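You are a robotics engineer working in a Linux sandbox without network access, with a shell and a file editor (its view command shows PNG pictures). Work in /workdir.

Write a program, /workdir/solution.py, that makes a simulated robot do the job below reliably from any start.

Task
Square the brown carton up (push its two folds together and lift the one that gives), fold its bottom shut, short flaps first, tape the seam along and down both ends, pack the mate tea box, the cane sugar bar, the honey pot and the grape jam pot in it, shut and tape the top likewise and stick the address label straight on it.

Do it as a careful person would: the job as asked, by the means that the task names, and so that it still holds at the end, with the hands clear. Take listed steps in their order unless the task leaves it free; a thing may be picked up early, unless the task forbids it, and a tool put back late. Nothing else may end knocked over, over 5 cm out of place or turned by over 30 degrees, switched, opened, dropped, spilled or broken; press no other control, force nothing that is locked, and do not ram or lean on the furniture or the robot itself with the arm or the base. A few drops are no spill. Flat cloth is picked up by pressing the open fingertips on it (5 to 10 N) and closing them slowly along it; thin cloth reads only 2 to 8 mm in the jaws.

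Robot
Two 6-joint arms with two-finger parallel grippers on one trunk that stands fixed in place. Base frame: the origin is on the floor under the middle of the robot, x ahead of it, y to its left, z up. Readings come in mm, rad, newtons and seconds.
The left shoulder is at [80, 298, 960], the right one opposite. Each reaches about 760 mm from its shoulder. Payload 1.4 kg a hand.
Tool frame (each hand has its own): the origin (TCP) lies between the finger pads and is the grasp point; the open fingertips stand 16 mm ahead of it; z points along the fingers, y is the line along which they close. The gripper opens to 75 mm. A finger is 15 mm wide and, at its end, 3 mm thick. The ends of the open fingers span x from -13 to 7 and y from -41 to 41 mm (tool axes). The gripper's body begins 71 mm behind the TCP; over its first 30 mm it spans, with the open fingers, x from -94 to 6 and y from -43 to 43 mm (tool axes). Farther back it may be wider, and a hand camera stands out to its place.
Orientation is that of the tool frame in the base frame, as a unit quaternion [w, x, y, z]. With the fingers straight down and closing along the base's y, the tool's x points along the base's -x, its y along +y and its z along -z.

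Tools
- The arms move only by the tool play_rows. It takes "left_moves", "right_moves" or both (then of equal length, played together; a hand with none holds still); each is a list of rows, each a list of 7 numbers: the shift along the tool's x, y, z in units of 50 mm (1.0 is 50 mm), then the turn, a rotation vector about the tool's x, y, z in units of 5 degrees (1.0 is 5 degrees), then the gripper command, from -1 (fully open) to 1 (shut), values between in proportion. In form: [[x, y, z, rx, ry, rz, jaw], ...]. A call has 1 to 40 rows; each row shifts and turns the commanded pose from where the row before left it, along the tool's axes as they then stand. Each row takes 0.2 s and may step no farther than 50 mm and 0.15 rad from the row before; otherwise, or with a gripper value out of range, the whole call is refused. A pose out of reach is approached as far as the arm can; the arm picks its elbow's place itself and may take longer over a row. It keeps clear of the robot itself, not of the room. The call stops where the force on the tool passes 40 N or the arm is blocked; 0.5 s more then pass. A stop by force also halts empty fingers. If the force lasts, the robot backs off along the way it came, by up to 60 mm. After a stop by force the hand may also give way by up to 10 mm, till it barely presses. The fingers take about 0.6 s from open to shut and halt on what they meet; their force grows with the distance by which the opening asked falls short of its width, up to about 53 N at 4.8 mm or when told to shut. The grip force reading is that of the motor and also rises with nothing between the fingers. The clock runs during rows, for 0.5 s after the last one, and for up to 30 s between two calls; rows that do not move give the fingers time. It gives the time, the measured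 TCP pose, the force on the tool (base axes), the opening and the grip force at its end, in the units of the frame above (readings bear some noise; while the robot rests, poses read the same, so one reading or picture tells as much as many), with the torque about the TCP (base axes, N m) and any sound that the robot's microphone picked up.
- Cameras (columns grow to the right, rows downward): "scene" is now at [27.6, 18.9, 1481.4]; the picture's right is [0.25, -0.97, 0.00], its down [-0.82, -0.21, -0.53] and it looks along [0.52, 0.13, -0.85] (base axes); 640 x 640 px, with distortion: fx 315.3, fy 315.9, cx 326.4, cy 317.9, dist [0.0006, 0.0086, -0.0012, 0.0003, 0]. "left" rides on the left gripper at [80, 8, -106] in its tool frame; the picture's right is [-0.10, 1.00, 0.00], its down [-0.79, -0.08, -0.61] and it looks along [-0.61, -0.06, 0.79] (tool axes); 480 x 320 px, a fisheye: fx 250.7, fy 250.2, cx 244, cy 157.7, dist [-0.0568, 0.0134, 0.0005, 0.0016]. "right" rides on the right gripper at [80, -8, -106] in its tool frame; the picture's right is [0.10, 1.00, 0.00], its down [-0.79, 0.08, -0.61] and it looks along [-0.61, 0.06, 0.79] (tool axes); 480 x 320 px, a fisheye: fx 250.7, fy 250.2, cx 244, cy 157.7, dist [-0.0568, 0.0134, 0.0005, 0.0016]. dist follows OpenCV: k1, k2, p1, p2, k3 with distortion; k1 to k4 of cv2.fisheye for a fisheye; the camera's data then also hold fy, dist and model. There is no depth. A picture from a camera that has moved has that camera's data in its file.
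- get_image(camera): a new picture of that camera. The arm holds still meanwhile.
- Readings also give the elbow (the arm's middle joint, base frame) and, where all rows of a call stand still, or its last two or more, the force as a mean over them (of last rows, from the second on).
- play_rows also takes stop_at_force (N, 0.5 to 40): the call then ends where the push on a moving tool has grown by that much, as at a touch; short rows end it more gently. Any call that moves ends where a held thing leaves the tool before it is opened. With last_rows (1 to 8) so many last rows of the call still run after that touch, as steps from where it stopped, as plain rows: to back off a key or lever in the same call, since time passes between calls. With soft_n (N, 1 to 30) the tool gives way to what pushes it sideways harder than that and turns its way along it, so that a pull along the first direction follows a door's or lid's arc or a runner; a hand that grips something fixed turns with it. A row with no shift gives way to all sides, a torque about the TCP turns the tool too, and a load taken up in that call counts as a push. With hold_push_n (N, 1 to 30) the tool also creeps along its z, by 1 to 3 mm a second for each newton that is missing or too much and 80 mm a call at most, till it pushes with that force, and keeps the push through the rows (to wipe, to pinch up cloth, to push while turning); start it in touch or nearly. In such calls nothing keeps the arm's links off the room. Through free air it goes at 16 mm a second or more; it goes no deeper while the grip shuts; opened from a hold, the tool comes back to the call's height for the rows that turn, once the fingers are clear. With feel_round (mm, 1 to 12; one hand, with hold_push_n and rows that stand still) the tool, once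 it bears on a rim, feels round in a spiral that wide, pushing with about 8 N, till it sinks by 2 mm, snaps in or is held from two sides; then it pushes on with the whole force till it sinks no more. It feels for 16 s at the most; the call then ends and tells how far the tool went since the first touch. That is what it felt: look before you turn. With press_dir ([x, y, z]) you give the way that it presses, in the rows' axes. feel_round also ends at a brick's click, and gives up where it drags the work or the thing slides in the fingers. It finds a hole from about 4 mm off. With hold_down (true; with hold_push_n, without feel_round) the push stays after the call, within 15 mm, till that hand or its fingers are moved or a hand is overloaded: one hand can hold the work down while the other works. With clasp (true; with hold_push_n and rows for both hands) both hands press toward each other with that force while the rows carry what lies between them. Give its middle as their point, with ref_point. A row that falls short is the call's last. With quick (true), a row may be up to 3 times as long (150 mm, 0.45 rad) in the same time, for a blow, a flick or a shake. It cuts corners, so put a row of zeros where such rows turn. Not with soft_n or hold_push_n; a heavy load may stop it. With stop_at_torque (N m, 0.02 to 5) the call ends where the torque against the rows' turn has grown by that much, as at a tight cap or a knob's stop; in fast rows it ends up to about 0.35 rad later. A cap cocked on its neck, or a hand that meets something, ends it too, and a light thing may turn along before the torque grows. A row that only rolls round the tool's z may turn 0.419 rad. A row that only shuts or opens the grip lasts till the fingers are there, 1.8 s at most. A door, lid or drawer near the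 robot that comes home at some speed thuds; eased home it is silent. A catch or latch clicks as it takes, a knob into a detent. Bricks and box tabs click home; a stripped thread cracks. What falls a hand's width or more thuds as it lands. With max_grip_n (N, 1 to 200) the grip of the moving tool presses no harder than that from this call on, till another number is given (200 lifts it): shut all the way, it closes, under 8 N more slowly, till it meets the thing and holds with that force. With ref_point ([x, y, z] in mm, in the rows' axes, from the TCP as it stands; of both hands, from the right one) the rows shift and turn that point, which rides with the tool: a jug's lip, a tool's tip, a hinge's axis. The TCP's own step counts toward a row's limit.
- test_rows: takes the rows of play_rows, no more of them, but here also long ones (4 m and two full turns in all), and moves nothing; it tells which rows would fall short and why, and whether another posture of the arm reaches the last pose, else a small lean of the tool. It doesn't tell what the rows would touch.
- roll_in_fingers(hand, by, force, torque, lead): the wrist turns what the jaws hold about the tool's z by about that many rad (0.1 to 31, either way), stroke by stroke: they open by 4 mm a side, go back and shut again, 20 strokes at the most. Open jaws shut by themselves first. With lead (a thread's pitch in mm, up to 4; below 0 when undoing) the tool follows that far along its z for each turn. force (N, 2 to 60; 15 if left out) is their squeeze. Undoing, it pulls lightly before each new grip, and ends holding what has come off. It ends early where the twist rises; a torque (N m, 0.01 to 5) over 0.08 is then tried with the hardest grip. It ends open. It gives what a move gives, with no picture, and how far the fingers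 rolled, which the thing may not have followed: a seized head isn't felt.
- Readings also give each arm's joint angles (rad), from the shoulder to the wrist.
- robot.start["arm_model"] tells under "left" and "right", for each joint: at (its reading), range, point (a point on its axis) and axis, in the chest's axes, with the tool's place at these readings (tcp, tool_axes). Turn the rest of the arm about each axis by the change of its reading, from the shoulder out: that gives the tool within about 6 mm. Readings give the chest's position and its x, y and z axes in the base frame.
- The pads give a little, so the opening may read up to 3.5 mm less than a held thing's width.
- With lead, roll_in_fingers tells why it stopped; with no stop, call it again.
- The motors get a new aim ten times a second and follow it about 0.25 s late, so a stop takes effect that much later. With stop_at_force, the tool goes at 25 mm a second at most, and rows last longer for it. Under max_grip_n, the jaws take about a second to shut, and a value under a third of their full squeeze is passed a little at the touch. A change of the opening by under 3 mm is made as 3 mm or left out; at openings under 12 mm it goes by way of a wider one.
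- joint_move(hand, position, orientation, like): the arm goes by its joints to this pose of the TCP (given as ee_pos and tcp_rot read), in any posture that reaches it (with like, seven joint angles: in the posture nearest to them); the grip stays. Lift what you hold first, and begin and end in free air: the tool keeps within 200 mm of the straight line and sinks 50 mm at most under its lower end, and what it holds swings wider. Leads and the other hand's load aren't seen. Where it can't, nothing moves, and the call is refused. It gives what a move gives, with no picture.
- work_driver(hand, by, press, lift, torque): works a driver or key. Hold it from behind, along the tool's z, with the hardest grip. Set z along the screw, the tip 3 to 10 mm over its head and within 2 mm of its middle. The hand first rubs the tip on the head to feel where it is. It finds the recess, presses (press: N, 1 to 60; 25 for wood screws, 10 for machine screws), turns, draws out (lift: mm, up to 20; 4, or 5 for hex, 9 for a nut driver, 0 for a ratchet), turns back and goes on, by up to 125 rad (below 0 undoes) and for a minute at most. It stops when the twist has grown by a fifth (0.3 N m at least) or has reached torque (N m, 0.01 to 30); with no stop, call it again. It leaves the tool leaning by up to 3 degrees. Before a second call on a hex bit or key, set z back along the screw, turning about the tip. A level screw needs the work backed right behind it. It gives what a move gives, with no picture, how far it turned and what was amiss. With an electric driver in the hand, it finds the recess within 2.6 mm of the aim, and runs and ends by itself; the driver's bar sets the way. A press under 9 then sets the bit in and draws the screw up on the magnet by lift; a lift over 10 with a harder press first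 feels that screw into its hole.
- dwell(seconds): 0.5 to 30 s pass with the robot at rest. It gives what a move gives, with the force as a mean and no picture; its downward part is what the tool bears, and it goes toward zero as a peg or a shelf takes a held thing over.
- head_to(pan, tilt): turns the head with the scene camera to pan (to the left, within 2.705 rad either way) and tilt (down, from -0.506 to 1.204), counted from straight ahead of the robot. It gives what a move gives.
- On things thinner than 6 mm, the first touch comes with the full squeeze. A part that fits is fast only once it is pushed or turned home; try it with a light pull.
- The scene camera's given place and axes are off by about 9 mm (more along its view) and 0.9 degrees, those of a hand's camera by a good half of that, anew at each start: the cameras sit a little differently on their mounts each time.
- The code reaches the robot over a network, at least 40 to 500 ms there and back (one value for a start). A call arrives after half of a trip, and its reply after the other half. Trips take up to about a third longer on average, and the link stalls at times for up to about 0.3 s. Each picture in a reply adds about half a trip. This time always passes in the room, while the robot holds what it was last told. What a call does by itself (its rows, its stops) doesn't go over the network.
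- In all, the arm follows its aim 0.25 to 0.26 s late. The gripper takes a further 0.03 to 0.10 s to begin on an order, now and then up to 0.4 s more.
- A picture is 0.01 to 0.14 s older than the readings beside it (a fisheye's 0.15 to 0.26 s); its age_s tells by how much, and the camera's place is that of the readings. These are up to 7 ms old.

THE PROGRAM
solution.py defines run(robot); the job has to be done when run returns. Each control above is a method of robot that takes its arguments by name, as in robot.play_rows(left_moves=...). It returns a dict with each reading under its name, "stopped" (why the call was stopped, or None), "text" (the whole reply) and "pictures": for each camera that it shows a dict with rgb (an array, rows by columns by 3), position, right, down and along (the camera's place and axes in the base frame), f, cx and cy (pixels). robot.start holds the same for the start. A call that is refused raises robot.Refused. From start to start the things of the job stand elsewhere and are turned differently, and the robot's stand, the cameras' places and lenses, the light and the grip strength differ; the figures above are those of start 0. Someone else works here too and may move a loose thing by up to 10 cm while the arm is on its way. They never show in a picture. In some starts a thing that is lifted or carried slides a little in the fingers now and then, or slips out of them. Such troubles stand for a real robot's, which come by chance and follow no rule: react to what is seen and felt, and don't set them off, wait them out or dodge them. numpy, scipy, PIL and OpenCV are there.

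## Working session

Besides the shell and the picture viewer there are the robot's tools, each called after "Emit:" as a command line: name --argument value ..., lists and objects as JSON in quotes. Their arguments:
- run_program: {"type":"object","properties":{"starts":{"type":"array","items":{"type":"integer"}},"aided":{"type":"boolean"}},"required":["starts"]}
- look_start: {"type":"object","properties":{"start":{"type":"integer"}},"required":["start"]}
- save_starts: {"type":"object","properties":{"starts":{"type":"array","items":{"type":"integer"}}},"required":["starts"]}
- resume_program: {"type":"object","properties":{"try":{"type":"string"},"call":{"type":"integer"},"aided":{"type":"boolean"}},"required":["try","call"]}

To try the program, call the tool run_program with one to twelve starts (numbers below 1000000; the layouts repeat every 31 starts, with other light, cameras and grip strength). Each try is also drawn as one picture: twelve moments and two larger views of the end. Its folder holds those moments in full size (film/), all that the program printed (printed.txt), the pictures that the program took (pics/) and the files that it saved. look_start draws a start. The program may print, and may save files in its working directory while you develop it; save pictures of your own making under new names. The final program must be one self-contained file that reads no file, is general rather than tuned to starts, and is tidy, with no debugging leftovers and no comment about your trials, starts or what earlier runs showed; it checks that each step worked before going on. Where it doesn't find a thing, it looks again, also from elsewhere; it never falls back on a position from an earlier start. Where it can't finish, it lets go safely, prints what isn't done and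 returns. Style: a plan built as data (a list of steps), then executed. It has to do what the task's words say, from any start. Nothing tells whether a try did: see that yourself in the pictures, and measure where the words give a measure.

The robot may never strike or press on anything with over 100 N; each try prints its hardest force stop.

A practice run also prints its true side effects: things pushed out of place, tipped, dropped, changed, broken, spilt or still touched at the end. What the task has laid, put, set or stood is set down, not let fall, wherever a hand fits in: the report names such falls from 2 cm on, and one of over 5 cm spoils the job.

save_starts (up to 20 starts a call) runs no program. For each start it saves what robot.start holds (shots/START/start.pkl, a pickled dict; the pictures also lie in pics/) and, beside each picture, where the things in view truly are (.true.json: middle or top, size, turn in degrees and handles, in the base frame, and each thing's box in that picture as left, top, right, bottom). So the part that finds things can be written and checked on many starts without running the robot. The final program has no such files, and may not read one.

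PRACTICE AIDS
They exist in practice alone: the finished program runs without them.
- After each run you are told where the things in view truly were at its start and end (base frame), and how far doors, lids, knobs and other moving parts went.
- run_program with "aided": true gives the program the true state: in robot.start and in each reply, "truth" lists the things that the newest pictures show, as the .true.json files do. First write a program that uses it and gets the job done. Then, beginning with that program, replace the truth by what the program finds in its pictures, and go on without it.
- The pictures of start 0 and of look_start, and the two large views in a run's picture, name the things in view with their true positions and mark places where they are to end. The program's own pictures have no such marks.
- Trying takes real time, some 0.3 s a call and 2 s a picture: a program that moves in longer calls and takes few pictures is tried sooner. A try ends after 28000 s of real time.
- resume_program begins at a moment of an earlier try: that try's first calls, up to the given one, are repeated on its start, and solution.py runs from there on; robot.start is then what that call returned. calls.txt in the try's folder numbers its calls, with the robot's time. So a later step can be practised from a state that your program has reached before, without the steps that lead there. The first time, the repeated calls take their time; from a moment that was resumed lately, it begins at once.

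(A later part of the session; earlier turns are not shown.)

```bash
cd /workdir; cat src/60_plans.py
```

```text
# ---------------------------------------------------------------- ways of handling the carton

FLOOR = [Box((750, 0, TABLE - 40), (940, 1500, 80), work=TIPS)]
UNKNOWN_ROOM = [Box((750, 0, TABLE), (940, 1500, 160)), Box((900, 0, 870), (440, 1000, 280))]


def effort(paths):
    return sum(path.strain + path.cost for path in paths)


def easiest(paths):
    return min(((effort([path]), path) for path in paths), key=lambda plan: plan[0])


def tight(gap, roomy=25):
    """The strain of a carried thing that passes another at this distance."""
    return strain(90, gap, roomy)


def vantage_path(hand, mount, spot, obstacles):
    """A posture from which the hand's camera, at its place and attitude on the hand, looks down on a spot."""
    sight, (head, tilt) = mount[1][:, 2], grid(range(-180, 180, 20), (0, 15, 30))
    axes = pointing(head, tilt) @ from_rotvec(unit(np.cross(sight, Z)) * np.arccos(sight[2]))
    return Path(hand, [(vec(*spot, TABLE) - axes @ sight * 330, axes, obstacles, tilt / 30)], FULL_OPENING, mount[0])


def hands_for(first, second):
    """Which of two places each hand takes: the left one takes that which lies farther to the left."""
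    return dict(zip(HANDS, (0, 1) if first[1] > second[1] else (1, 0)))


def pinch_station(carton, index, obstacles, tilts, places, away=0, skip=(), ways=(0.5,)):
    """The station of a hand that pinches an upper flap, or that stands `away` from it, ready to slide on."""
    tilt, roll, place, way = grid(tilts, (0, 180), places, ways)
    hinge, along, normal = carton.flap(index, carton.upper[index])
    edge = np.cross(normal, along)
    axes = np.column_stack([edge, normal, along]) @ pointing(0, tilt, 0, roll)
    return (hinge + along * 50 + edge * place[:, None] + unit(along - (along + axes[:, :, 2]) * way[:, None]) * away, axes,
            obstacles + carton.boxes(skip=skip), abs(tilt) / 200 + abs(place) / 200)


def pinch_stations(cartons, index, obstacles, tilts, places, ways=(0.5,)):
    """Stations for a hand that slides on to an upper flap, holds it through these states and slides off it."""
    return [pinch_station(carton, index, obstacles, tilts, places, away, ways=ways)
            for carton, away in [(cartons[0], 52)] + [(carton, 0) for carton in cartons] + [(cartons[-1], 52)]]


def nudging_path(states, spot, inward, obstacles):
    """The shut fingertips come down beside the flat carton and push its edge through these states."""
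    tilt, lean, roll = grid(range(-15, 46, 15), range(-45, 46, 15), range(0, 360, 90))
    stations = []
    for carton, gap, high in [(states[0], 12, 80), (states[0], 12, 0), *[(state, 0, 0) for state in states], (states[-1], 12, 40)]:
        push = carton.axes @ inward
        axes, point = pointing(bearing(push), tilt, lean, roll), vec(*carton.place(*spot)[:2], TABLE + 2 + high) - push * gap
        stations.append((touching(point, -push, axes), axes, FLOOR + obstacles + carton.boxes(work=range(12), by=FINGERS),
                         abs(tilt - 10) / 40 + abs(lean) / 60))
    return *easiest(Path(hand, stations, rigid=True, roomy=12) for hand in HANDS), states


def nudging_plan(flat, things):
    """The push that brings the flat carton nearest to a place with room for the hands at both folds."""
    def poorness(carton):
        beside = carton.place(np.outer((-1, 1), (205, 240, 290)), vec(20, 60, 110))
        room = min((thing.distance(beside) - vec(20, 40, 55)).min() for thing in things)
        return (np.maximum(0, 1 - room / 30) ** 2 * 3 + things.crowding(carton, 25, 90)
                + (wrap(bearing(carton.axes[:, 0]) + 82) / 25) ** 2 + (norm(carton.centre[:2] - vec(480, -20)) / 120) ** 2)

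    pushes = [(vec(x, 0, 126 * side), -Z * side) for x in (-160, -120, -80, 0, 80, 120, 160) for side in (1, -1)]
    pushes += [(vec(186 * side, 0, z), -X * side) for z in (-100, -35, 0, 35, 100) for side in (1, -1)]
    options, least = [], min(10, flat.room(things) - 2)
    for spot, inward in pushes:
        states = nudged(flat, spot, inward)
        for count, state in enumerate(states[1:], 2):
            if state.room(things) < least:
                break
            options.append((poorness(state), states[:count], spot, inward))
    options.sort(key=lambda option: option[0])
    return cheapest((nudging_path(*option[1:], things) for option in options), 5, 40)


SQUARING = (2, 2, 2, 24, 45, 62, 76, 90, 106, 85, 65, 50)


def squaring_paths(flat, obstacles):
    """The left hand stops the first fold while the right one lifts the second, with level fingertips, and pushes it over."""
    along, yaw = flat.axes[:, 0], bearing(flat.axes[:, 0])
    front = flat.wall(3)[0] - along * 8
    states = [lying(front, yaw, corner) for corner in np.maximum(SQUARING, flat.corner)]
    lean, roll, more = grid((-45, -30, -14, -7, 0, 7, 14, 30, 45), (90, 270), (-20, -10, 0, 10))
    dislike = abs(lean) / 100 + abs(more) / 20
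    options = []
    for offset in (0, -30, 30):
        stations = {hand: [] for hand in HANDS}
        for step, carton in enumerate(states):
            gap, high = {0: (20, 75), 1: (20, 0), len(states) - 1: (22, 12)}.get(step, (0, 0))
            aside, lower = carton.axes[:, 2] * offset + Z * high, 14 * min(1, carton.corner / 90) ** 2
            first = front - along * (LENGTH / 2 + 3 + 1.5 * high * (step > 0)) + aside
            second = carton.wall(0)[0] + carton.axes @ heading(carton.corner) * (WIDTH / 2 - lower) + aside + Z
            second += along * (gap + max(0, lower * np.cos(carton.corner * DEG)))
            panels = lying(front, yaw, min(carton.corner, 85)).boxes(work=range(12), by=FINGERS)
            stations["left"].append((first, pointing(yaw, 34 + more, lean, roll), FLOOR + obstacles + panels, dislike))
            stations["right"].append((second, pointing(yaw + 180, 30 - carton.corner / 12 + more, lean, roll),
                                      FLOOR + obstacles + carton.boxes(work=range(12), by=FINGERS),
                                      dislike + (lean / 11) ** 4 * (step < 4)))
        paths = {"left": Path("left", stations["left"], roomy=14, rigid=True)}
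        paths["right"] = Path("right", [(point, axes, near + [paths["left"].balls(2)], dislike)
                                        for point, axes, near, dislike in stations["right"]], roomy=14)
        options.append((effort(paths.values()) + abs(offset) / 100, paths))
    return *min(options, key=lambda option: option[0]), states


def carrying_path(tube, goal, obstacles, flaps, above):
    """One hand pinches one of these flaps and carries the carton to its goal."""
    states = carried(tube, goal.but(corner=tube.corner), above)
    options = []
    for index in flaps:
        places = range(-90, 91, 30) if index > 1 else (-50, -25, 0, 25, 50)
        stations = pinch_stations(states, index, FLOOR + obstacles, range(-90, 91, 10), places, (0.45, 0.95))
        options += [Path(hand, stations, 36, rigid=True, roomy=14) for hand in HANDS]
    cost, path = easiest(options)
    return cost + tight(min(carton.room(obstacles) for carton in states[2:]) + 3), path, states


def facing_flaps(carton, pair):
    """The short (0) or long (1) flap that each hand works on."""
    return {hand: 2 * pair + k for hand, k in hands_for(carton.wall(2 * pair)[0], carton.wall(2 * pair + 1)[0]).items()}


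def shaping_paths(states, obstacles):
    """Each hand pinches a short flap, and together they take the carton through these states."""
    flaps = facing_flaps(states[-1], 0)
    stations = {hand: pinch_stations(states, flaps[hand], FLOOR + obstacles, range(-60, 61, 15), (-48, -24, 0, 24, 48))
                for hand in HANDS}
    paths = pair_paths(stations, opening=36, rigid=True, roomy=16)
    return effort(paths.values()) + tight(min(carton.room(obstacles) for carton in states[1:]) + 3), paths, states


def clasping_paths(first, goal, obstacles):
    """Both hands press the pad of one finger on a long wall near its end, and swing the carton on to its end."""
    spot = vec(87 * goal.axes[2, 0], 0, -16)
    states, stations = tumbled(first, goal, spot, 68), {}
    slant, swing, roll, part = grid((40, 47, 54), range(-90, 1, 10), (90, 270), (0.7, 0.85, 1))
    stops = [(first, 35), (first, 12)] + [(state, 0) for state in states] + [(goal, 12), (goal, 35)]
    for hand, index in facing_flaps(goal, 1).items():
        stations[hand] = []
        for carton, gap in stops:
            middle, normal, _ = carton.wall(index)
            turn = crosswise(carton) * (swing + part * min(np.arccos(min(1, -carton.axes[2, 2])) / DEG, 68))[:, None]
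            axes = from_rotvec(turn * DEG) @ pointing(bearing(-normal), slant, 0, roll)
            inward = axes[:, :, 1] * -np.sign(axes[:, :, 1] @ normal)[:, None]
            point = middle + carton.axes @ spot + normal * (CARD / 2 + gap) + inward * FULL_OPENING / 2
            stations[hand].append((point, axes, FLOOR + obstacles + carton.boxes(work=[index], by=8), abs(slant - 50) / 30 + (1 - part) * 3))
    paths = pair_paths(stations, opening=FULL_OPENING, rigid=True, roomy=14, stride=50)
    return effort(paths.values()) + tight(min(carton.room(obstacles) for carton in states[1:]) + 3), paths, states


def quarter_turned(carton, x, y, yaw):
    """The carton at this place after a quarter turn that takes its upper side away from the robot."""
    across = crosswise(carton)
    return carton.but(centre=vec(x, y, 0), axes=rot_z(yaw + 90 - bearing(across)) @ from_rotvec(across * 90 * DEG) @ carton.axes).rested()


def upending_plan(carton, things):
    x, y, _ = carton.centre
    goals = [quarter_turned(carton, *place) for place in zip(*grid((x, x + 15, x + 30), (y, y - 30), (-25, -12, 0)))]
    goals.sort(key=lambda goal: things.crowding(goal, 50, 110) + norm((goal.centre - carton.centre)[:2]) / 100
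               + norm(crosswise(goal) - heading(78)))
    return cheapest((clasping_paths(carton, goal, things) for goal in goals), 3, 12)


def righting_path(first, goal, obstacles):
    """One hand pinches the uppermost flap of the carton that stands on its end, and rolls it on to its bottom."""
    index = int(first.axes[2, 0] < 0)
    states = tumbled(first, goal, (first.flap(index, 0)[0] - first.centre) @ first.axes, 36)
    states = [state.folded({index: np.interp(state.axes[2, 2], (0, 0.6, 0.9), (0, -20, 0))}) for state in states]
    stations = pinch_stations(states, index, FLOOR + obstacles, range(-90, 91, 10), (-50, -25, 0, 25, 50), (0.45, 0.95))
    cost, path = easiest(Path(hand, stations, 36, rigid=True, roomy=14) for hand in HANDS)
    return cost + tight(min(carton.room(obstacles) for carton in states[1:]) + 3), path, states


def righting_plan(carton, things):
    goals = [quarter_turned(carton, *place) for place in zip(*grid(range(440, 541, 20), range(-100, 61, 20), range(-75, -24, 10)))]
    goals.sort(key=lambda goal: things.crowding(goal, 50, 85) + norm((goal.centre - carton.centre)[:2]) / 200
               + crosswise(goal)[1] / 2)
    return cheapest((righting_path(carton, goal, things) for goal in goals), 3, 40)


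def slid(first, last):
    """The states of the standing carton as it slides from one place to another."""
    yaw, swing = bearing(first.axes[:, 0]), wrap(bearing(last.axes[:, 0]) - bearing(first.axes[:, 0]), 180)
    steps = int(max(abs(swing) / 18, norm(last.centre - first.centre) / 60, abs(last.corner - first.corner) / 22)) + 2
    return [first.but(centre=first.centre + (last.centre - first.centre) * vec(part, part, 0), axes=rot_z(yaw + swing * part),
                      corner=first.corner + (last.corner - first.corner) * part) for part in np.linspace(0, 1, steps)[1:]]


def short_flap_paths(carton, obstacles):
    """Both hands push the short flaps in, each with the pad of its outer finger, as far as the goods let them."""
    flaps, stations, deepest = facing_flaps(carton, 0), {}, 124 if carton.is_taped() else 135
    first = min(carton.upper[:2])
    stops = [(first, 100, 14), (first, 58, 12), *[(angle, 58, 2) for angle in np.linspace(first + 15, deepest, 9)],
             (90, 58, 2), (55, 58, 12), (55, 58, 50)]
    tilt, lean, roll = grid(range(-30, 41, 10), range(-30, 31, 10), (90, 270))
    for hand, index in flaps.items():
        inward = -carton.wall(index)[1]
        axes = pointing(bearing(inward), tilt, lean, roll)
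        aside = axes[:, :, 1] * np.sign(axes[:, :, 1] @ inward)[:, None] * 22 + carton.wall(3)[1] * 22
        stations[hand] = []
        for angle, out, gap in stops:
            now = carton.folded({0: angle, 1: angle})
            hinge, along, normal = now.flap(index, angle)
            stations[hand].append((hinge + along * out + normal * gap + aside, axes, obstacles + now.boxes(skip=[4 + index]),
                                   (lean / 20) ** 2 * 0.2 + ((tilt - angle / 4) / 20) ** 2 * 0.3))
    paths = pair_paths(stations, opening=44, roomy=25)
    for hand, path in paths.items():
        path.pushing = np.array([loaded(hand, q, -carton.flap(flaps[hand], angle)[2] * (1.5 + angle / 55) * (gap < 5))
                                 for q, (angle, _, gap) in zip(path.q, stops)])
    return effort(paths.values()), paths


FIRST_FLAP = (0, 0, 15, 30, 42, 50, 60, 68)
SECOND_FLAP = ((0, 30, 0), (0, 8, 0), (3, 0, 4), (12, 0, 7), (25, 0, 7), (40, 0, 6), (55, 0, 6), (70, 0, 6), (85, 0, 6),
               (92, 0, 7))


def long_flap_paths(carton, obstacles):
    """One hand turns the first long flap while the other keeps both short ones down and then pushes the second."""
    turner, helper, first, second = "left", "right", 2, 3
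    away, level = carton.wall(second)[1], carton.folded({0: 90, 1: 90})
    begun = [angle * (angle > 8) for angle in carton.upper]
    lean, swing = grid((0, -8, -16), (-10, 0, 10))
    axes = pointing(bearing(-carton.axes[:, 0]) + swing, 46, lean, 180)
    point = carton.place(-63, -swing, HEIGHT / 2 - 10)
    bridge = Path(helper, [(point + away * aside + Z * high, axes, obstacles, abs(lean + 8) / 30 + abs(swing) / 15)
                           for aside, high in ((0, 110), (0, 35), (0, 0), (20, 0), (30, 110))], 10, rigid=True)
    stations = []
    for step, angle in enumerate(np.maximum(FIRST_FLAP, begun[first]), -1):
        near = [bridge.balls(3)] if step < 4 else []
        near += [level.folded({second: a}).boxes()[4 + second] for a in (20, 40, 60, 80)] * (step == 4)
        now = level.folded({first: angle, second: 90 if step > 4 else begun[second]})
        stations.append(pinch_station(now, first, obstacles + near, range(50, 81, 5), (-95, -85), 52 * (step < 0), [4 + first]))
    turn = Path(turner, stations, 6, rigid=True, roomy=10)
    tilt, lean, roll, place = grid((30, 45, 60), range(-45, 46, 15), range(0, 360, 45), range(-60, 61, 30))
    axes, stations = pointing(bearing(-away), tilt, lean, roll), []
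    stops = [(max(angle, begun[second]), gap, force) for angle, gap, force in SECOND_FLAP]
    for angle, gap, _ in stops:
        now = level.folded({first: 50, second: angle})
        hinge, along, normal = now.flap(second, angle)
        point = hinge + along * 62 + normal * (2 + gap) + carton.axes[:, 0] * place[:, None]
        stations.append((touching(point, normal, axes), axes, obstacles + [turn.balls(5)] + now.boxes(work=[4 + second]),
                         (lean / 30) ** 2 * 0.2 + ((tilt - 45) / 20) ** 2 * 0.3 + abs(place) / 200))
    push = Path(helper, stations, 0, rigid=True, roomy=10)
    push.stops = stops
    return effort([bridge, turn, push]), bridge, turn, push


def cheapest(options, good, tries=99):
    """The first plan that costs no more than `good`, else the best of those tried."""
    best = None
    for _, plan in zip(range(tries), options):
        best = plan if best is None or plan[0] < best[0] else best
        if best[0] <= good:
            break
    return best


def sound(plan, what):
    if plan[0] > 20:
        raise Trouble(f"there is no room or reach to {what}")
    return plan[1:]


def closing_places(things, lower):
    """Places where the flaps can be folded, the best first; `lower` is the angle of the flaps that the carton stands on."""
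    places = [standing(x, y, yaw, lower=[lower] * 4) for x, y, yaw in
              zip(*grid(range(430, 506, 15), range(-75, 46, 20), (-68, -76) if lower else (-64, -72)))]
    return sorted(places, key=lambda place: things.crowding(place, 50, 70) + norm(place.centre[:2] - vec(450, -15)) / 60
                  + place.axes[0, 0] * bool(lower))


def standing_path(tube, goal, obstacles, slope):
    """One hand scoops the lying tube's upper flap up till it lines up with the fingers, pinches it and stands the tube up."""
    def edge(carton):
        hinge, along, _ = carton.flap(2, 0)
        return hinge + along * FLAP

    lifted = pitched(tube, slope)
    states = carried(lifted, goal.but(corner=tube.corner))
    stations = pinch_stations(states, 2, FLOOR + obstacles, range(-70, 71, 10), range(-60, 61, 30))
    scoop = []
    for (point, axes, _, dislike), part, above in zip(stations[:1] + stations[1:2] * 3, (0, 0, 0, 0.4), (14, 14, 26, 26)):
        now = pitched(tube, slope * part)
        scoop.append((point + edge(now) - edge(lifted) + lifted.axes[:, 1] * above, axes,
                      FLOOR + obstacles + now.boxes(skip=[6]), dislike))
    cost, path = easiest(Path(hand, scoop + stations[1:], 56, rigid=True, roomy=14) for hand in HANDS)
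    return cost + slope / 20 + tight(min(carton.room(obstacles) for carton in states[2:]) + 3), path, states


def standing_plan(tube, things):
    """Stands the lying tube bottom up, if possible where its flaps can be folded."""
    goals = closing_places(things, 0)[:8:4]
    goals += [goals[0].but(axes=rot_z(bearing(tube.axes[:, 0])))]
    return cheapest((standing_path(tube, goal, things, slope) for goal in goals for slope in (20, 30, 40)), 3.5)
```

```bash
cd /workdir; cat src/72_carton_steps.py
```

```text
# ---------------------------------------------------------------- steps with the carton
# Every step looks at how things stand, does what is missing and checks it, so that it can be tried again.

LIFTER_HEIGHTS = (6, 7.5, 4.5, 9, 6)


def pinch(arms, *hands):
    arms.grip(0, *hands)
    if min(map(arms.opening, hands)) < 1:
        raise Trouble("the fingers missed the flap")


def touch_table(arms, goals):
    """Brings the fingertips down to postures at the table's top, slowly at the end."""
    above, below = ({hand: backed(hand, q, Z * (TABLE + high - place_of(hand, q)[2])) for hand, q in goals.items()}
                    for high in (18, -1))
    arms.play(above, 12)
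    arms.settle(above, 2.5)
    arms.play({hand: loaded(hand, q, -Z * 2) for hand, q in below.items()}, 4)


def shift_flat(job):
    """Pushes the flat carton about until both hands can get at its folds."""
    arms = job.arms
    for _ in range(6):
        if job.carton.corner > 35 or squaring_paths(job.carton, job.around())[0] < 5:
            return
        path, states = sound(nudging_plan(job.carton, job.around()), "shift the flat carton")
        hand = path.hand
        arms.begin({hand: path.q[0]}, job.everything(), 0)
        job.expect(states[-1])
        touch_table(arms, {hand: path.q[1]})
        arms.play({hand: [loaded(hand, backed(hand, q, -Z * 5), -Z * 2) for q in path.q[2:-1]]}, 10)
        arms.play({hand: path.q[-1]}, 12)
        job.look_at_carton()


def square_up(job):
    """One hand stops the first fold; the other lifts the second and pushes harder and harder, till the carton opens."""
    arms, flat = job.arms, job.carton
    if flat.corner > 35:
        return
    paths, states = sound(squaring_paths(flat, job.around()), "square the carton up")
    stopper, lifter = "left", "right"

    def squeeze(step, force, pace=7):
        carton, q = states[step], paths[lifter].q[step]
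        diagonal = unit(carton.axes @ (X * LENGTH + heading(carton.corner) * WIDTH))
        arms.play({stopper: loaded(stopper, paths[stopper].q[step], diagonal * vec(force, force, 0) - Z * (2 + force / 4)),
                   lifter: loaded(lifter, backed(lifter, q, Z * rise * (step < 3)), -diagonal * force)}, pace)
        return norm(arms.tip(stopper) - arms.tip(lifter))

    def gives(first):
        span = first
        for force in range(9, 24, 2):
            before, span = span, squeeze(3, force, 10)
            if before - span > 3.5 or first - span > 18:
                return True
        return False

    arms.begin({hand: path.q[0] for hand, path in paths.items()}, job.everything(), 0)
    job.expect(states[-1])
    touch_table(arms, {hand: path.q[1] for hand, path in paths.items()})
    height = arms.tip(lifter)[2] + LIFTER_HEIGHTS[job.attempt % len(LIFTER_HEIGHTS)]
    rise = height + 1 - place_of(lifter, paths[lifter].q[1])[2]
    for _ in range(3):
        squeeze(1, 0)
        squeeze(2, 1.5)
        if abs(height - arms.tip(lifter)[2]) < 1.2:
            break
        rise += height - arms.tip(lifter)[2]
    if squeeze(2, 6) < LENGTH + WIDTH * np.cos(flat.corner * DEG) - 14:
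        raise Trouble("a finger missed its fold")
    span = squeeze(3, 7)
    opened = flat.corner > 8 or gives(span)
    for step, force in enumerate((6, 5, 4, 4, 4, 1, 0, 0), 4) if opened else ((3, 3), (2, 0), (1, 0)):
        squeeze(step, force, 9)
    along = flat.axes[:, 0]
    arms.shift({stopper: Z * 70 - along * 20, lifter: Z * 70 + along * 15})
    if job.look_at_carton().corner <= 35:
        raise Trouble("the carton stayed flat")


def carry(job, path, states):
    """Follows a path that ends with one posture for each state of the carton and one for leaving it."""
    arms, hand = job.arms, path.hand
    arms.begin({hand: path.q[0]}, job.everything(), max(48, path.opening))
    job.expect(states[-1])
    arms.play({hand: path.q[1:-len(states)]}, 10)
    pinch(arms, hand)
    arms.play({hand: [loaded(hand, q, Z * 1.3) for q in path.q[-len(states):-2]]}, 12)
    arms.play({hand: loaded(hand, path.q[-2], -Z)}, 6)
    arms.relax(hand)
    arms.grip(40, hand)
    arms.play({hand: path.q[-1]}, 12)
    carton = job.look_at_carton()
    if carton.axes[:, 2] @ states[-1].axes[:, 2] < 0.9:
        raise Trouble("the carton did not come along")


def stand_bottom_up(job):
    if job.carton.axes[2, 2] < 0.7:
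        carry(job, *sound(standing_plan(job.carton, job.around()), "stand the carton up"))


def true_up(job):
    """Card springs back, so the corners are bent well past square before the carton is left square."""
    arms, tube, things = job.arms, job.carton, job.around()
    if abs(tube.corner - 90) < (10 if job.attempt else 5):
        return

    def through(place, swing):
        bent = place.but(corner=152, axes=rot_z(swing) @ goal.axes)
        return shaping_paths([tube] + slid(tube, bent) + slid(bent, goal.but(corner=86)), things)

    goal, = sound(closing_place(job), "fold the flaps")
    plans = (through(place, swing) for place in (goal, tube) for swing in (-40, -55, -25))
    paths, states = sound(cheapest(plans, 4), "true the carton up")
    arms.begin({hand: paths[hand].q[0] for hand in HANDS}, job.everything(), 44)
    job.expect(states[-1])
    arms.play({hand: paths[hand].q[1] for hand in HANDS}, 12)
    pinch(arms, *HANDS)
    for step in range(2, len(states) + 1):
        arms.play({hand: paths[hand].q[step] for hand in HANDS}, 12)
    arms.relax(*HANDS)
    arms.grip(40, *HANDS)
    arms.play({hand: paths[hand].q[-1] for hand in HANDS}, 12)
    if abs(job.look_at_carton().corner - 90) >= 10:
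        raise Trouble("the carton is not square")


def awkwardness(job, place):
    """How hard it is at this place to fold the flaps, and to pack the goods that are still to go in."""
    things = job.around()
    packing = [packing_path(name, vec(480, 380 * SIDE[hand], 0), place, [])[0]
               for name, hand in (("tea", "left"), ("jam", "right")) if name not in job.packed and place.is_taped()]
    return max([long_flap_paths(place, FLOOR + things)[0], *packing]) + things.crowding(place, 25, 55)


def closing_place(job):
    places = closing_places(job.around(), 90 * job.carton.is_taped())
    return cheapest(((awkwardness(job, place), place) for place in places), 4, 12)


def slide_to(job, goal):
    carry(job, *sound(carrying_path(job.carton, goal, job.around(), [2, 3], 0), "slide the carton"))


def bring_within_reach(job):
    """Slides the open carton to where it can be packed and shut."""
    job.carton = job.carton.facing()
    here = awkwardness(job, job.carton) if job.carton.seam_gap() > 64 else 0
    if here > 4.5:
        there, place = closing_place(job)
        if there < here - 2:
            slide_to(job, place)


def fold_short_flaps(job):
    arms, carton = job.arms, job.carton
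    if min(carton.upper[:2]) > 60 or max(carton.upper[2:]) > 25:
        return
    paths, = sound(short_flap_paths(carton, FLOOR + job.around()), "fold the short flaps")
    arms.begin({hand: paths[hand].q[0] for hand in HANDS}, job.everything(), 44)
    job.expect(carton.folded({0: 78, 1: 78}))
    arms.play({hand: paths[hand].pushing[1:-3] for hand in HANDS}, 10)
    arms.play({hand: paths[hand].q[-3:] for hand in HANDS}, 12)
    if min(job.look_at_carton().upper[:2]) <= 60:
        raise Trouble("a short flap stands open")


def fold_long_flaps(job):
    """Folds both long flaps in so far that they spring back no wider than a hand can span."""
    arms, carton = job.arms, job.carton
    if carton.seam_gap() <= 64:
        return
    bridge, turn, push = sound(long_flap_paths(carton, FLOOR + job.around()), "fold the long flaps")
    away, bridged = carton.wall(3)[1], max(carton.upper[2:]) < 25

    def turning(step, force=vec(0, 0, -6)):
        return loaded("left", turn.q[step + 1], force)

    arms.begin({"left": turn.q[0]}, job.everything(), 44)
    job.expect(carton.folded({0: 87, 1: 87, 2: 40, 3: 48}))
    arms.play({"left": turn.q[1]}, 12)
    pinch(arms, "left")
    if bridged:
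        arms.travel("right", bridge.q[0], job.everything(), 10)
        arms.play({"right": [bridge.q[1]] + [loaded("right", q, -Z * 4, vec(-45, 0, -30)) for q in bridge.q[2:4]]}, 10)
    arms.play({"left": [turning(step) for step in range(4)]}, 8)
    if bridged:
        arms.play({"right": bridge.q[4]}, 12)
    arms.play({"left": turning(4)}, 8)
    job.carton = carton.folded({0: 90, 1: 90, 2: 50})
    arms.travel("right", push.q[0], job.everything(), 0)
    arms.play({"right": push.q[1]}, 10)
    pushes = [loaded("right", q, -carton.flap(3, max(0, angle - 15 * (angle < 80)))[2] * force)
              for q, (angle, _, force) in zip(push.q, push.stops)]
    holds = [turning(4, away * 0.6 * force * np.cos(angle * DEG) - Z * 6) for angle, _, force in push.stops]
    arms.play({"right": pushes[2:], "left": holds[2:]}, 8)
    arms.play({"left": [turning(5, -Z * 3), turning(6, -Z * 3)]}, 8)
    arms.play({"left": turn.q[6:3:-1]}, 8)
    arms.play({"right": [push.q[7], push.q[6], backed("right", push.q[5], Z * 20), backed("right", push.q[5], Z * 70)]}, 10)
    arms.relax("left")
    arms.grip(26, "left")
    arms.shift({"left": carton.flap(2, 42)[1] * 15 - arms.pose("left")[1][:, 2] * 40 + Z * 15})
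    if job.look_at_carton().seam_gap() > 64:
        raise Trouble("a long flap stands open")


def upend(job):
    """Both hands clasp the carton that stands bottom up, and swing it on to its end."""
    arms = job.arms
    if job.carton.axes[2, 2] > -0.7:
        return
    paths, states = sound(upending_plan(job.carton, job.around()), "turn the carton over")
    walls, trim, pads = facing_flaps(states[-1], 1), dict.fromkeys(HANDS, vec(0, 0, 0)), {}
    for hand, wall in walls.items():
        pads[hand] = TIP + Y * FULL_OPENING / 2 * np.sign(forward(hand, paths[hand].q[2])[1][:, 1] @ states[0].wall(wall)[1])

    def clasp(step, force, lift):
        """Soft wrists buckle under a hard squeeze, so it is light and the hands are kept opposite each other."""
        goals = {hand: paths[hand].q[step + 2] for hand in HANDS}
        normals = {hand: states[step].wall(walls[hand])[1] for hand in HANDS}
        arms.play({hand: loaded(hand, backed(hand, q, trim[hand]), Z * lift - normals[hand] * force, pads[hand])
                   for hand, q in goals.items()}, 10)
        for hand, q in goals.items():
            miss = place_of(hand, q) - arms.tip(hand)
            trim[hand] = trim[hand] + (miss - normals[hand] * (miss @ normals[hand])) * 0.4 * (lift > 0)
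        if norm(arms.tip("left", pads["left"]) - arms.tip("right", pads["right"])) < WIDTH - 10:
            raise Trouble("the carton slipped from between the hands")

    arms.begin({hand: paths[hand].q[0] for hand in HANDS}, job.everything(), FULL_OPENING)
    job.expect(states[-1])
    arms.play({hand: paths[hand].q[1] for hand in HANDS}, 12)
    arms.settle({hand: paths[hand].q[1] for hand in HANDS}, 2.5)
    last = len(states) - 1
    lifting = [(step, 5.5, 0.65 * (step < 7)) for step in range(1, last)]
    for stage in [(0, 1, 0), (0, 5.5, 0), *lifting, (last, 5.5, -1), (last, 0, 0)]:
        clasp(*stage)
    arms.play({hand: paths[hand].q[-2:] for hand in HANDS}, 12)
    if job.look_at_carton().axes[2, 2] < -0.7:
        raise Trouble("the carton fell back")


def set_on_bottom(job):
    if job.carton.axes[2, 2] < 0.7:
        carry(job, *sound(righting_plan(job.carton, job.around()), "set the carton on its bottom"))
```

```bash
cd /workdir; cat src/10_geometry.py src/20_arm.py
```

```text
import copy
from functools import partial

import cv2
import numpy as np
from scipy.sparse.csgraph import dijkstra
from scipy.spatial.transform import Rotation

# ---------------------------------------------------------------- geometry
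# Lengths are in mm and forces in N. Joint angles are in rad, all other angles in degrees.

DEG = np.pi / 180
X, Y, Z = np.eye(3)


def vec(*parts):
    return np.array(parts, float)


def unit(v):
    v = np.asarray(v, float)
    return v / np.linalg.norm(v, axis=-1, keepdims=True)


def norm(v):
    return np.linalg.norm(v, axis=-1)


def wrap(angle, period=360):
    return (angle + period / 2) % period - period / 2


def heading(angle):
    return rot_z(angle)[..., 0]


def bearing(v):
    return np.arctan2(v[1], v[0]) / DEG


def spin(axis, angle):
    """Rotation matrices about the x, y or z axis (0, 1, 2), for one angle or an array of them."""
    angle = np.asarray(angle, float) * DEG
    i, j = (axis + 1) % 3, (axis + 2) % 3
    m = np.zeros(angle.shape + (3, 3))
    m[..., axis, axis] = 1
    m[..., i, i] = m[..., j, j] = np.cos(angle)
    m[..., j, i] = np.sin(angle)
    m[..., i, j] = -np.sin(angle)
    return m


def rot_x(angle):
    return spin(0, angle)


def rot_y(angle):
    return spin(1, angle)


def rot_z(angle):
    return spin(2, angle)


def from_rotvec(w):
    return Rotation.from_rotvec(w).as_matrix()


def to_rotvec(m):
    return Rotation.from_matrix(m).as_rotvec()


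def grid(*ranges):
    """All combinations of the values, as one flat array for each range."""
    return [a.ravel() for a in np.meshgrid(*[np.asarray(r, float) for r in ranges], indexing="ij")]


def pointing(head, tilt=0, lean=0, roll=0):
    """Fingers down, tips swung toward the heading by tilt and to its left by lean, then rolled."""
    return rot_z(head) @ rot_x(lean) @ rot_y(180 - np.asarray(tilt)) @ rot_z(roll)


def outside(excess):
    return norm(np.maximum(excess, 0)) + np.minimum(excess.max(-1), 0)


class Box:
    """An obstacle. The first `work` spheres of a hand, counted from its fingertips, may touch it."""

    def __init__(self, centre, size, axes=np.eye(3), work=0):
        self.centre, self.half = np.asarray(centre, float), np.asarray(size, float) / 2
        self.axes, self.work = axes, work

    def distance(self, points):
        return outside(np.abs((points - self.centre) @ self.axes) - self.half)


class Can:
    """An upright cylinder as an obstacle."""

    work = 0

    def __init__(self, centre, radius, height):
        self.centre, self.half = centre, vec(radius, height / 2)

    def distance(self, points):
        off = points - self.centre
        return outside(np.stack([norm(off[..., :2]), np.abs(off[..., 2])], -1) - self.half)


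class Balls:
    """An obstacle made of spheres."""

    work = 0

    def __init__(self, centres, radii):
        self.centres, self.radii = centres, radii

    def distance(self, points):
        square = (points ** 2).sum(-1)[..., None] + (self.centres ** 2).sum(-1) - 2 * points @ self.centres.T
        return (np.sqrt(np.maximum(square, 0)) - self.radii).min(-1)


# ---------------------------------------------------------------- arm model

HANDS = ("left", "right")
SIDE = {"left": 1, "right": -1}
OTHER = {"left": "right", "right": "left"}
UPPER_ARM, FOREARM, FOREARM_BEND, WRIST_LINK = 264.0, np.hypot(245, 60), np.arctan2(60, 245), 74.0
WRIST_TO_TCP = vec(44, 0, 166.3)
JOINT_LOW = vec(-2.58, -1.535, 0.035, -1.535, -1.535, -2.059)
JOINT_HIGH = vec(2.58, 2.059, 3.054, 1.535, 1.535, 2.059)
STIFFNESS = vec(80, 80, 80, 10, 10, 10)
TIP = vec(-3, 0, 16)
FULL_OPENING = 75.0
TRUNK = [Box((0, 0, 724), (348, 888, 312)), Box((0, 0, 1200), (70, 70, 700)),
         Balls(np.array([(46.0, -300, 953), (46, 300, 953)]), vec(85, 85))]

FINGER_BALLS = np.array([(x, y, z, r) for xs, y, z, r in (
    ((-9, 3), 2, 12, 3.5), ((-17, -8, 1), 4, -4, 6), ((-27, -15, -2), 7, -25, 9), ((-40, -22, -7), 13, -52, 14))
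    for x in xs], float)
PALM_BALLS = np.array([(x, y, -82, 14) for x in (-80, -55, -30, -8) for y in (-31, 0, 31)] + [
    (-44, 0, -110, 30), (-44, 0, -140, 30), (-44, 0, -170, 32), (0, 0, -131, 10), (20, 0, -128, 10), (40, 0, -125, 10),
    (60, 0, -122, 10), (90, 0, -116, 20)], float)
TIPS, FINGERS = 4, 2 * len(FINGER_BALLS)


# The joints truly stand off their readings by OFFSET, and each arm's base by SHIFT; set_offset gives both.
OFFSET = {hand: np.zeros(6) for hand in HANDS}
SHIFT = {hand: np.zeros(3) for hand in HANDS}
HOME = vec(0, 25, 85, 70, 0, 0) * DEG


def set_offset(hand, offset):
    """The arm is mounted so that its offsets do not move the tool in the home posture."""
    OFFSET[hand], SHIFT[hand] = offset, forward(hand, HOME)[0] - forward(hand, HOME + offset)[0]


def misreading(hand, q):
    """How far the joints are from their readings, with what the links bend more than in the home posture."""
    def levers(q):
        (shoulder, elbow, wrist, centre), (base, _, _, axes) = links(hand, q)
        return (centre + axes @ vec(10, 0, 66) - np.array([shoulder, elbow, wrist])) @ base[:, 0]

    return OFFSET[hand] + np.r_[0, (levers(q) - levers(HOME)) * vec(3, -2, 6) * DEG / 1000, 0, 0]


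def arm_base(hand):
    return vec(60, 300 * SIDE[hand], 960) + SHIFT[hand]


def links(hand, q):
    """Shoulder, elbow, wrist and wrist centre, and the frames after joints 1, 4, 5 and 6."""
    q = np.asarray(q, float) / DEG
    base = rot_z(q[..., 0])
    shoulder = arm_base(hand) + base @ vec(20, 0, 0)
    elbow = shoulder + base @ rot_y(q[..., 1]) @ vec(0, 0, UPPER_ARM)
    fore = base @ rot_y(q[..., 1] + q[..., 2] - 90)
    wrist = elbow + fore @ vec(245, 0, 60)
    pitched = fore @ rot_y(q[..., 3])
    centre = wrist + pitched @ vec(WRIST_LINK, 0, 0)
    yawed = pitched @ rot_z(q[..., 4])
    return (shoulder, elbow, wrist, centre), (base, pitched, yawed, yawed @ rot_x(q[..., 5]) @ rot_y(90))


def forward(hand, q):
    points, frames = links(hand, q)
    return points[3] + frames[3] @ WRIST_TO_TCP, frames[3]


def place_of(hand, q, at=TIP):
    point, axes = forward(hand, q)
    return point + axes @ at


def inverse(hand, point, axes, at=TIP):
    """Joint angles that bring the tool's point `at` to a pose, and their margin to the limits (degrees)."""
    c = point - axes @ (WRIST_TO_TCP + at) - arm_base(hand)
    q0 = np.arctan2(c[..., 1], c[..., 0])
    m = rot_z(-q0 / DEG) @ axes @ rot_y(-90)
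    q4 = np.arcsin(np.clip(m[..., 1, 0], -1, 1))
    pitch = np.arctan2(-m[..., 2, 0], m[..., 0, 0])
    rest = rot_z(-q4 / DEG) @ rot_y(-pitch / DEG) @ m
    q5 = np.arctan2(rest[..., 2, 1], rest[..., 1, 1])
    out = np.hypot(c[..., 0], c[..., 1]) - 20 - WRIST_LINK * np.cos(pitch)
    up = c[..., 2] + WRIST_LINK * np.sin(pitch)
    span = np.hypot(out, up)
    bend = np.arccos(np.clip((span ** 2 - UPPER_ARM ** 2 - FOREARM ** 2) / (2 * UPPER_ARM * FOREARM), -1, 1))
    q1 = np.arctan2(out, up) - np.arctan2(FOREARM * np.sin(bend), UPPER_ARM + FOREARM * np.cos(bend))
    q2 = bend + FOREARM_BEND
    q = np.stack([q0, q1, q2, pitch - q1 - q2 + np.pi / 2, q4, q5], -1)
    return q, np.minimum(joint_margin(q - OFFSET[hand]), (UPPER_ARM + FOREARM - 4 - span) * 0.6)


def nearest(hand, point, axes, at=TIP):
    """As inverse, but the attitude gives way where the wrist is at its limits."""
    for _ in range(8):
        q = within_reach(hand, inverse(hand, point, axes, at)[0], 3)
        axes = forward(hand, q)[1]
    return q


def within_reach(hand, q, margin=1.5):
    low, high = JOINT_LOW + (vec(0, 0, 23, 0, 0, 0) + margin) * DEG, JOINT_HIGH - margin * DEG
    return np.clip(q, low + OFFSET[hand], high + OFFSET[hand])


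def backed(hand, q, by):
    point, axes = forward(hand, q)
    return nearest(hand, point + axes @ TIP + by, axes)


def touching(point, normal, axes):
    """Where the middle of the shut fingertips is when they touch a face at this point."""
    return point + normal * (np.abs(normal @ axes) @ vec(8, 2.5, 0))[..., None]


def joint_margin(q):
    return np.minimum(q - JOINT_LOW, JOINT_HIGH - q).min(-1) / DEG


def jacobian(hand, q, point):
    """Speed (m/rad) of a point that rides with the tool, above the tool's rate of turn."""
    (shoulder, elbow, wrist, centre), (base, pitched, yawed, _) = links(hand, q)
    origins = np.array([arm_base(hand), shoulder, elbow, wrist, centre, centre])
    axes = np.array([Z, base[:, 1], base[:, 1], base[:, 1], pitched[:, 2], yawed[:, 0]])
    return np.vstack([np.cross(axes, point - origins).T / 1000, axes.T])


def loaded(hand, q, force, at=TIP):
    """The joint command under which the soft arm stands at q and pushes with this force."""
    point, axes = forward(hand, q)
    return q + jacobian(hand, q, point + axes @ at)[:3].T @ force / STIFFNESS


def body(hand, q, opening, extra=None):
    """Centres and radii of spheres that fill the fingers, the hand, what it holds and the arm."""
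    fingers = np.repeat(FINGER_BALLS, 2, axis=0)
    fingers[:, 1] = (fingers[:, 1] + opening / 2) * np.tile([1, -1], len(FINGER_BALLS))
    tool = np.vstack([fingers, PALM_BALLS] + ([] if extra is None else [extra]))
    (shoulder, elbow, wrist, centre), (_, pitched, _, axes) = links(hand, q)
    riding = centre[..., None, :] + (tool[:, :3] + WRIST_TO_TCP) @ np.swapaxes(axes, -1, -2)
    arm = [centre + 45 * pitched[..., 2], centre + pitched @ vec(5, 0, 76), wrist + 25 * pitched[..., 2], wrist]
    arm += [wrist + (elbow - wrist) * t for t in (0.25, 0.5, 0.75, 1)]
    arm += [elbow + (shoulder - elbow) * t for t in (0.25, 0.5)]
    return np.concatenate([riding, np.stack(arm, -2)], -2), np.r_[tool[:, 3], 34, 34, 36, 38, 40, 42, 45, 50, 50, 50]


def clearance(hand, q, opening, obstacles, extra=None):
    centres, radii = body(hand, q, opening, extra)
    least = np.full(centres.shape[:-2], 200.0)
    for obstacle in obstacles:
        gap = obstacle.distance(centres) - radii
        least = np.minimum(least, gap[..., obstacle.work:].min(-1))
    for part in TRUNK:
        least = np.minimum(least, (part.distance(centres) - radii)[..., :-2].min(-1))
    return least


def strain(margin, gap, roomy=22):
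    """How poor a posture is: 0 with ample room, 1 with little, over 20 out of reach or in collision."""
    return (np.maximum(0, 1 - margin / 14) ** 2 * 2 + 40 * (margin < 2.5) + 10 * np.maximum(0, -margin)
            + np.maximum(0, 1 - gap / roomy) ** 2 * 3 + 20 * (gap < 0))


class Path:
    """The easiest joint path through stations of (points, attitudes to choose from, obstacles, dislike).

    A rigid path makes the same choice at every station. Its strain is that of its worst posture."""

    def __init__(self, hand, stations, opening=0, at=TIP, extra=None, stride=35, roomy=22, rigid=False):
        self.hand, self.opening, self.extra = hand, opening, extra
        solved = [inverse(hand, point, axes.reshape(-1, 3, 3), at) for point, axes, _, _ in stations]
        least = np.min([margin for _, margin in solved], axis=0) if rigid else None
        layers = []
        for (q, margin), (_, _, obstacles, dislike) in zip(solved, stations):
            reach = least if rigid else margin
            keep = np.flatnonzero(reach >= min(2.5, reach.max()))
            cost = strain(margin[keep], clearance(hand, q[keep], opening, obstacles, extra), roomy)
            layers.append((q[keep], keep, cost, cost + (dislike + np.zeros(len(q)))[keep]))
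        total, back = layers[0][3], []
        for (before, *_), (q, _, _, cost) in zip(layers, layers[1:]):
            if rigid:
                back.append(np.arange(len(q)))
                total = total + cost + 30 * (np.abs(q - before).max(-1) > stride * DEG)
            else:
                jump = np.abs(q[:, None] - before[None]).max(-1) / DEG / stride
                through = total + jump ** 2 + 30 * (jump > 1)
                back.append(through.argmin(1))
                total = through.min(1) + cost
        picks = [int(total.argmin())]
        for step in back[::-1]:
            picks.insert(0, step[picks[0]])
        self.q = np.array([layer[0][i] for layer, i in zip(layers, picks)])
        self.picks = [int(layer[1][i]) for layer, i in zip(layers, picks)]
        self.cost = total.min() / len(layers)
        self.strain = max(layer[2][i] for layer, i in zip(layers, picks))
        self.strain += 30 * (np.abs(np.diff(self.q, axis=0)) > stride * DEG).any()

    def balls(self, index):
        centres, radii = body(self.hand, self.q[index], self.opening, self.extra)
        return Balls(centres, radii + 6)


def pair_paths(stations, **options):
    """Paths for both hands through their stations that also keep the arms apart."""
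    def beside(hand, other):
        return Path(hand, [(point, axes, obstacles + [other.balls(i)], dislike) for i, (point, axes, obstacles, dislike)
                           in enumerate(stations[hand])], **options)

    pairs = []
    for first in HANDS:
        second = beside(OTHER[first], Path(first, stations[first], **options))
        pairs.append({first: beside(first, second), OTHER[first]: second})
        pairs[-1][OTHER[first]] = beside(OTHER[first], pairs[-1][first])
    return min(pairs, key=lambda pair: sum(path.strain + path.cost for path in pair.values()))
```

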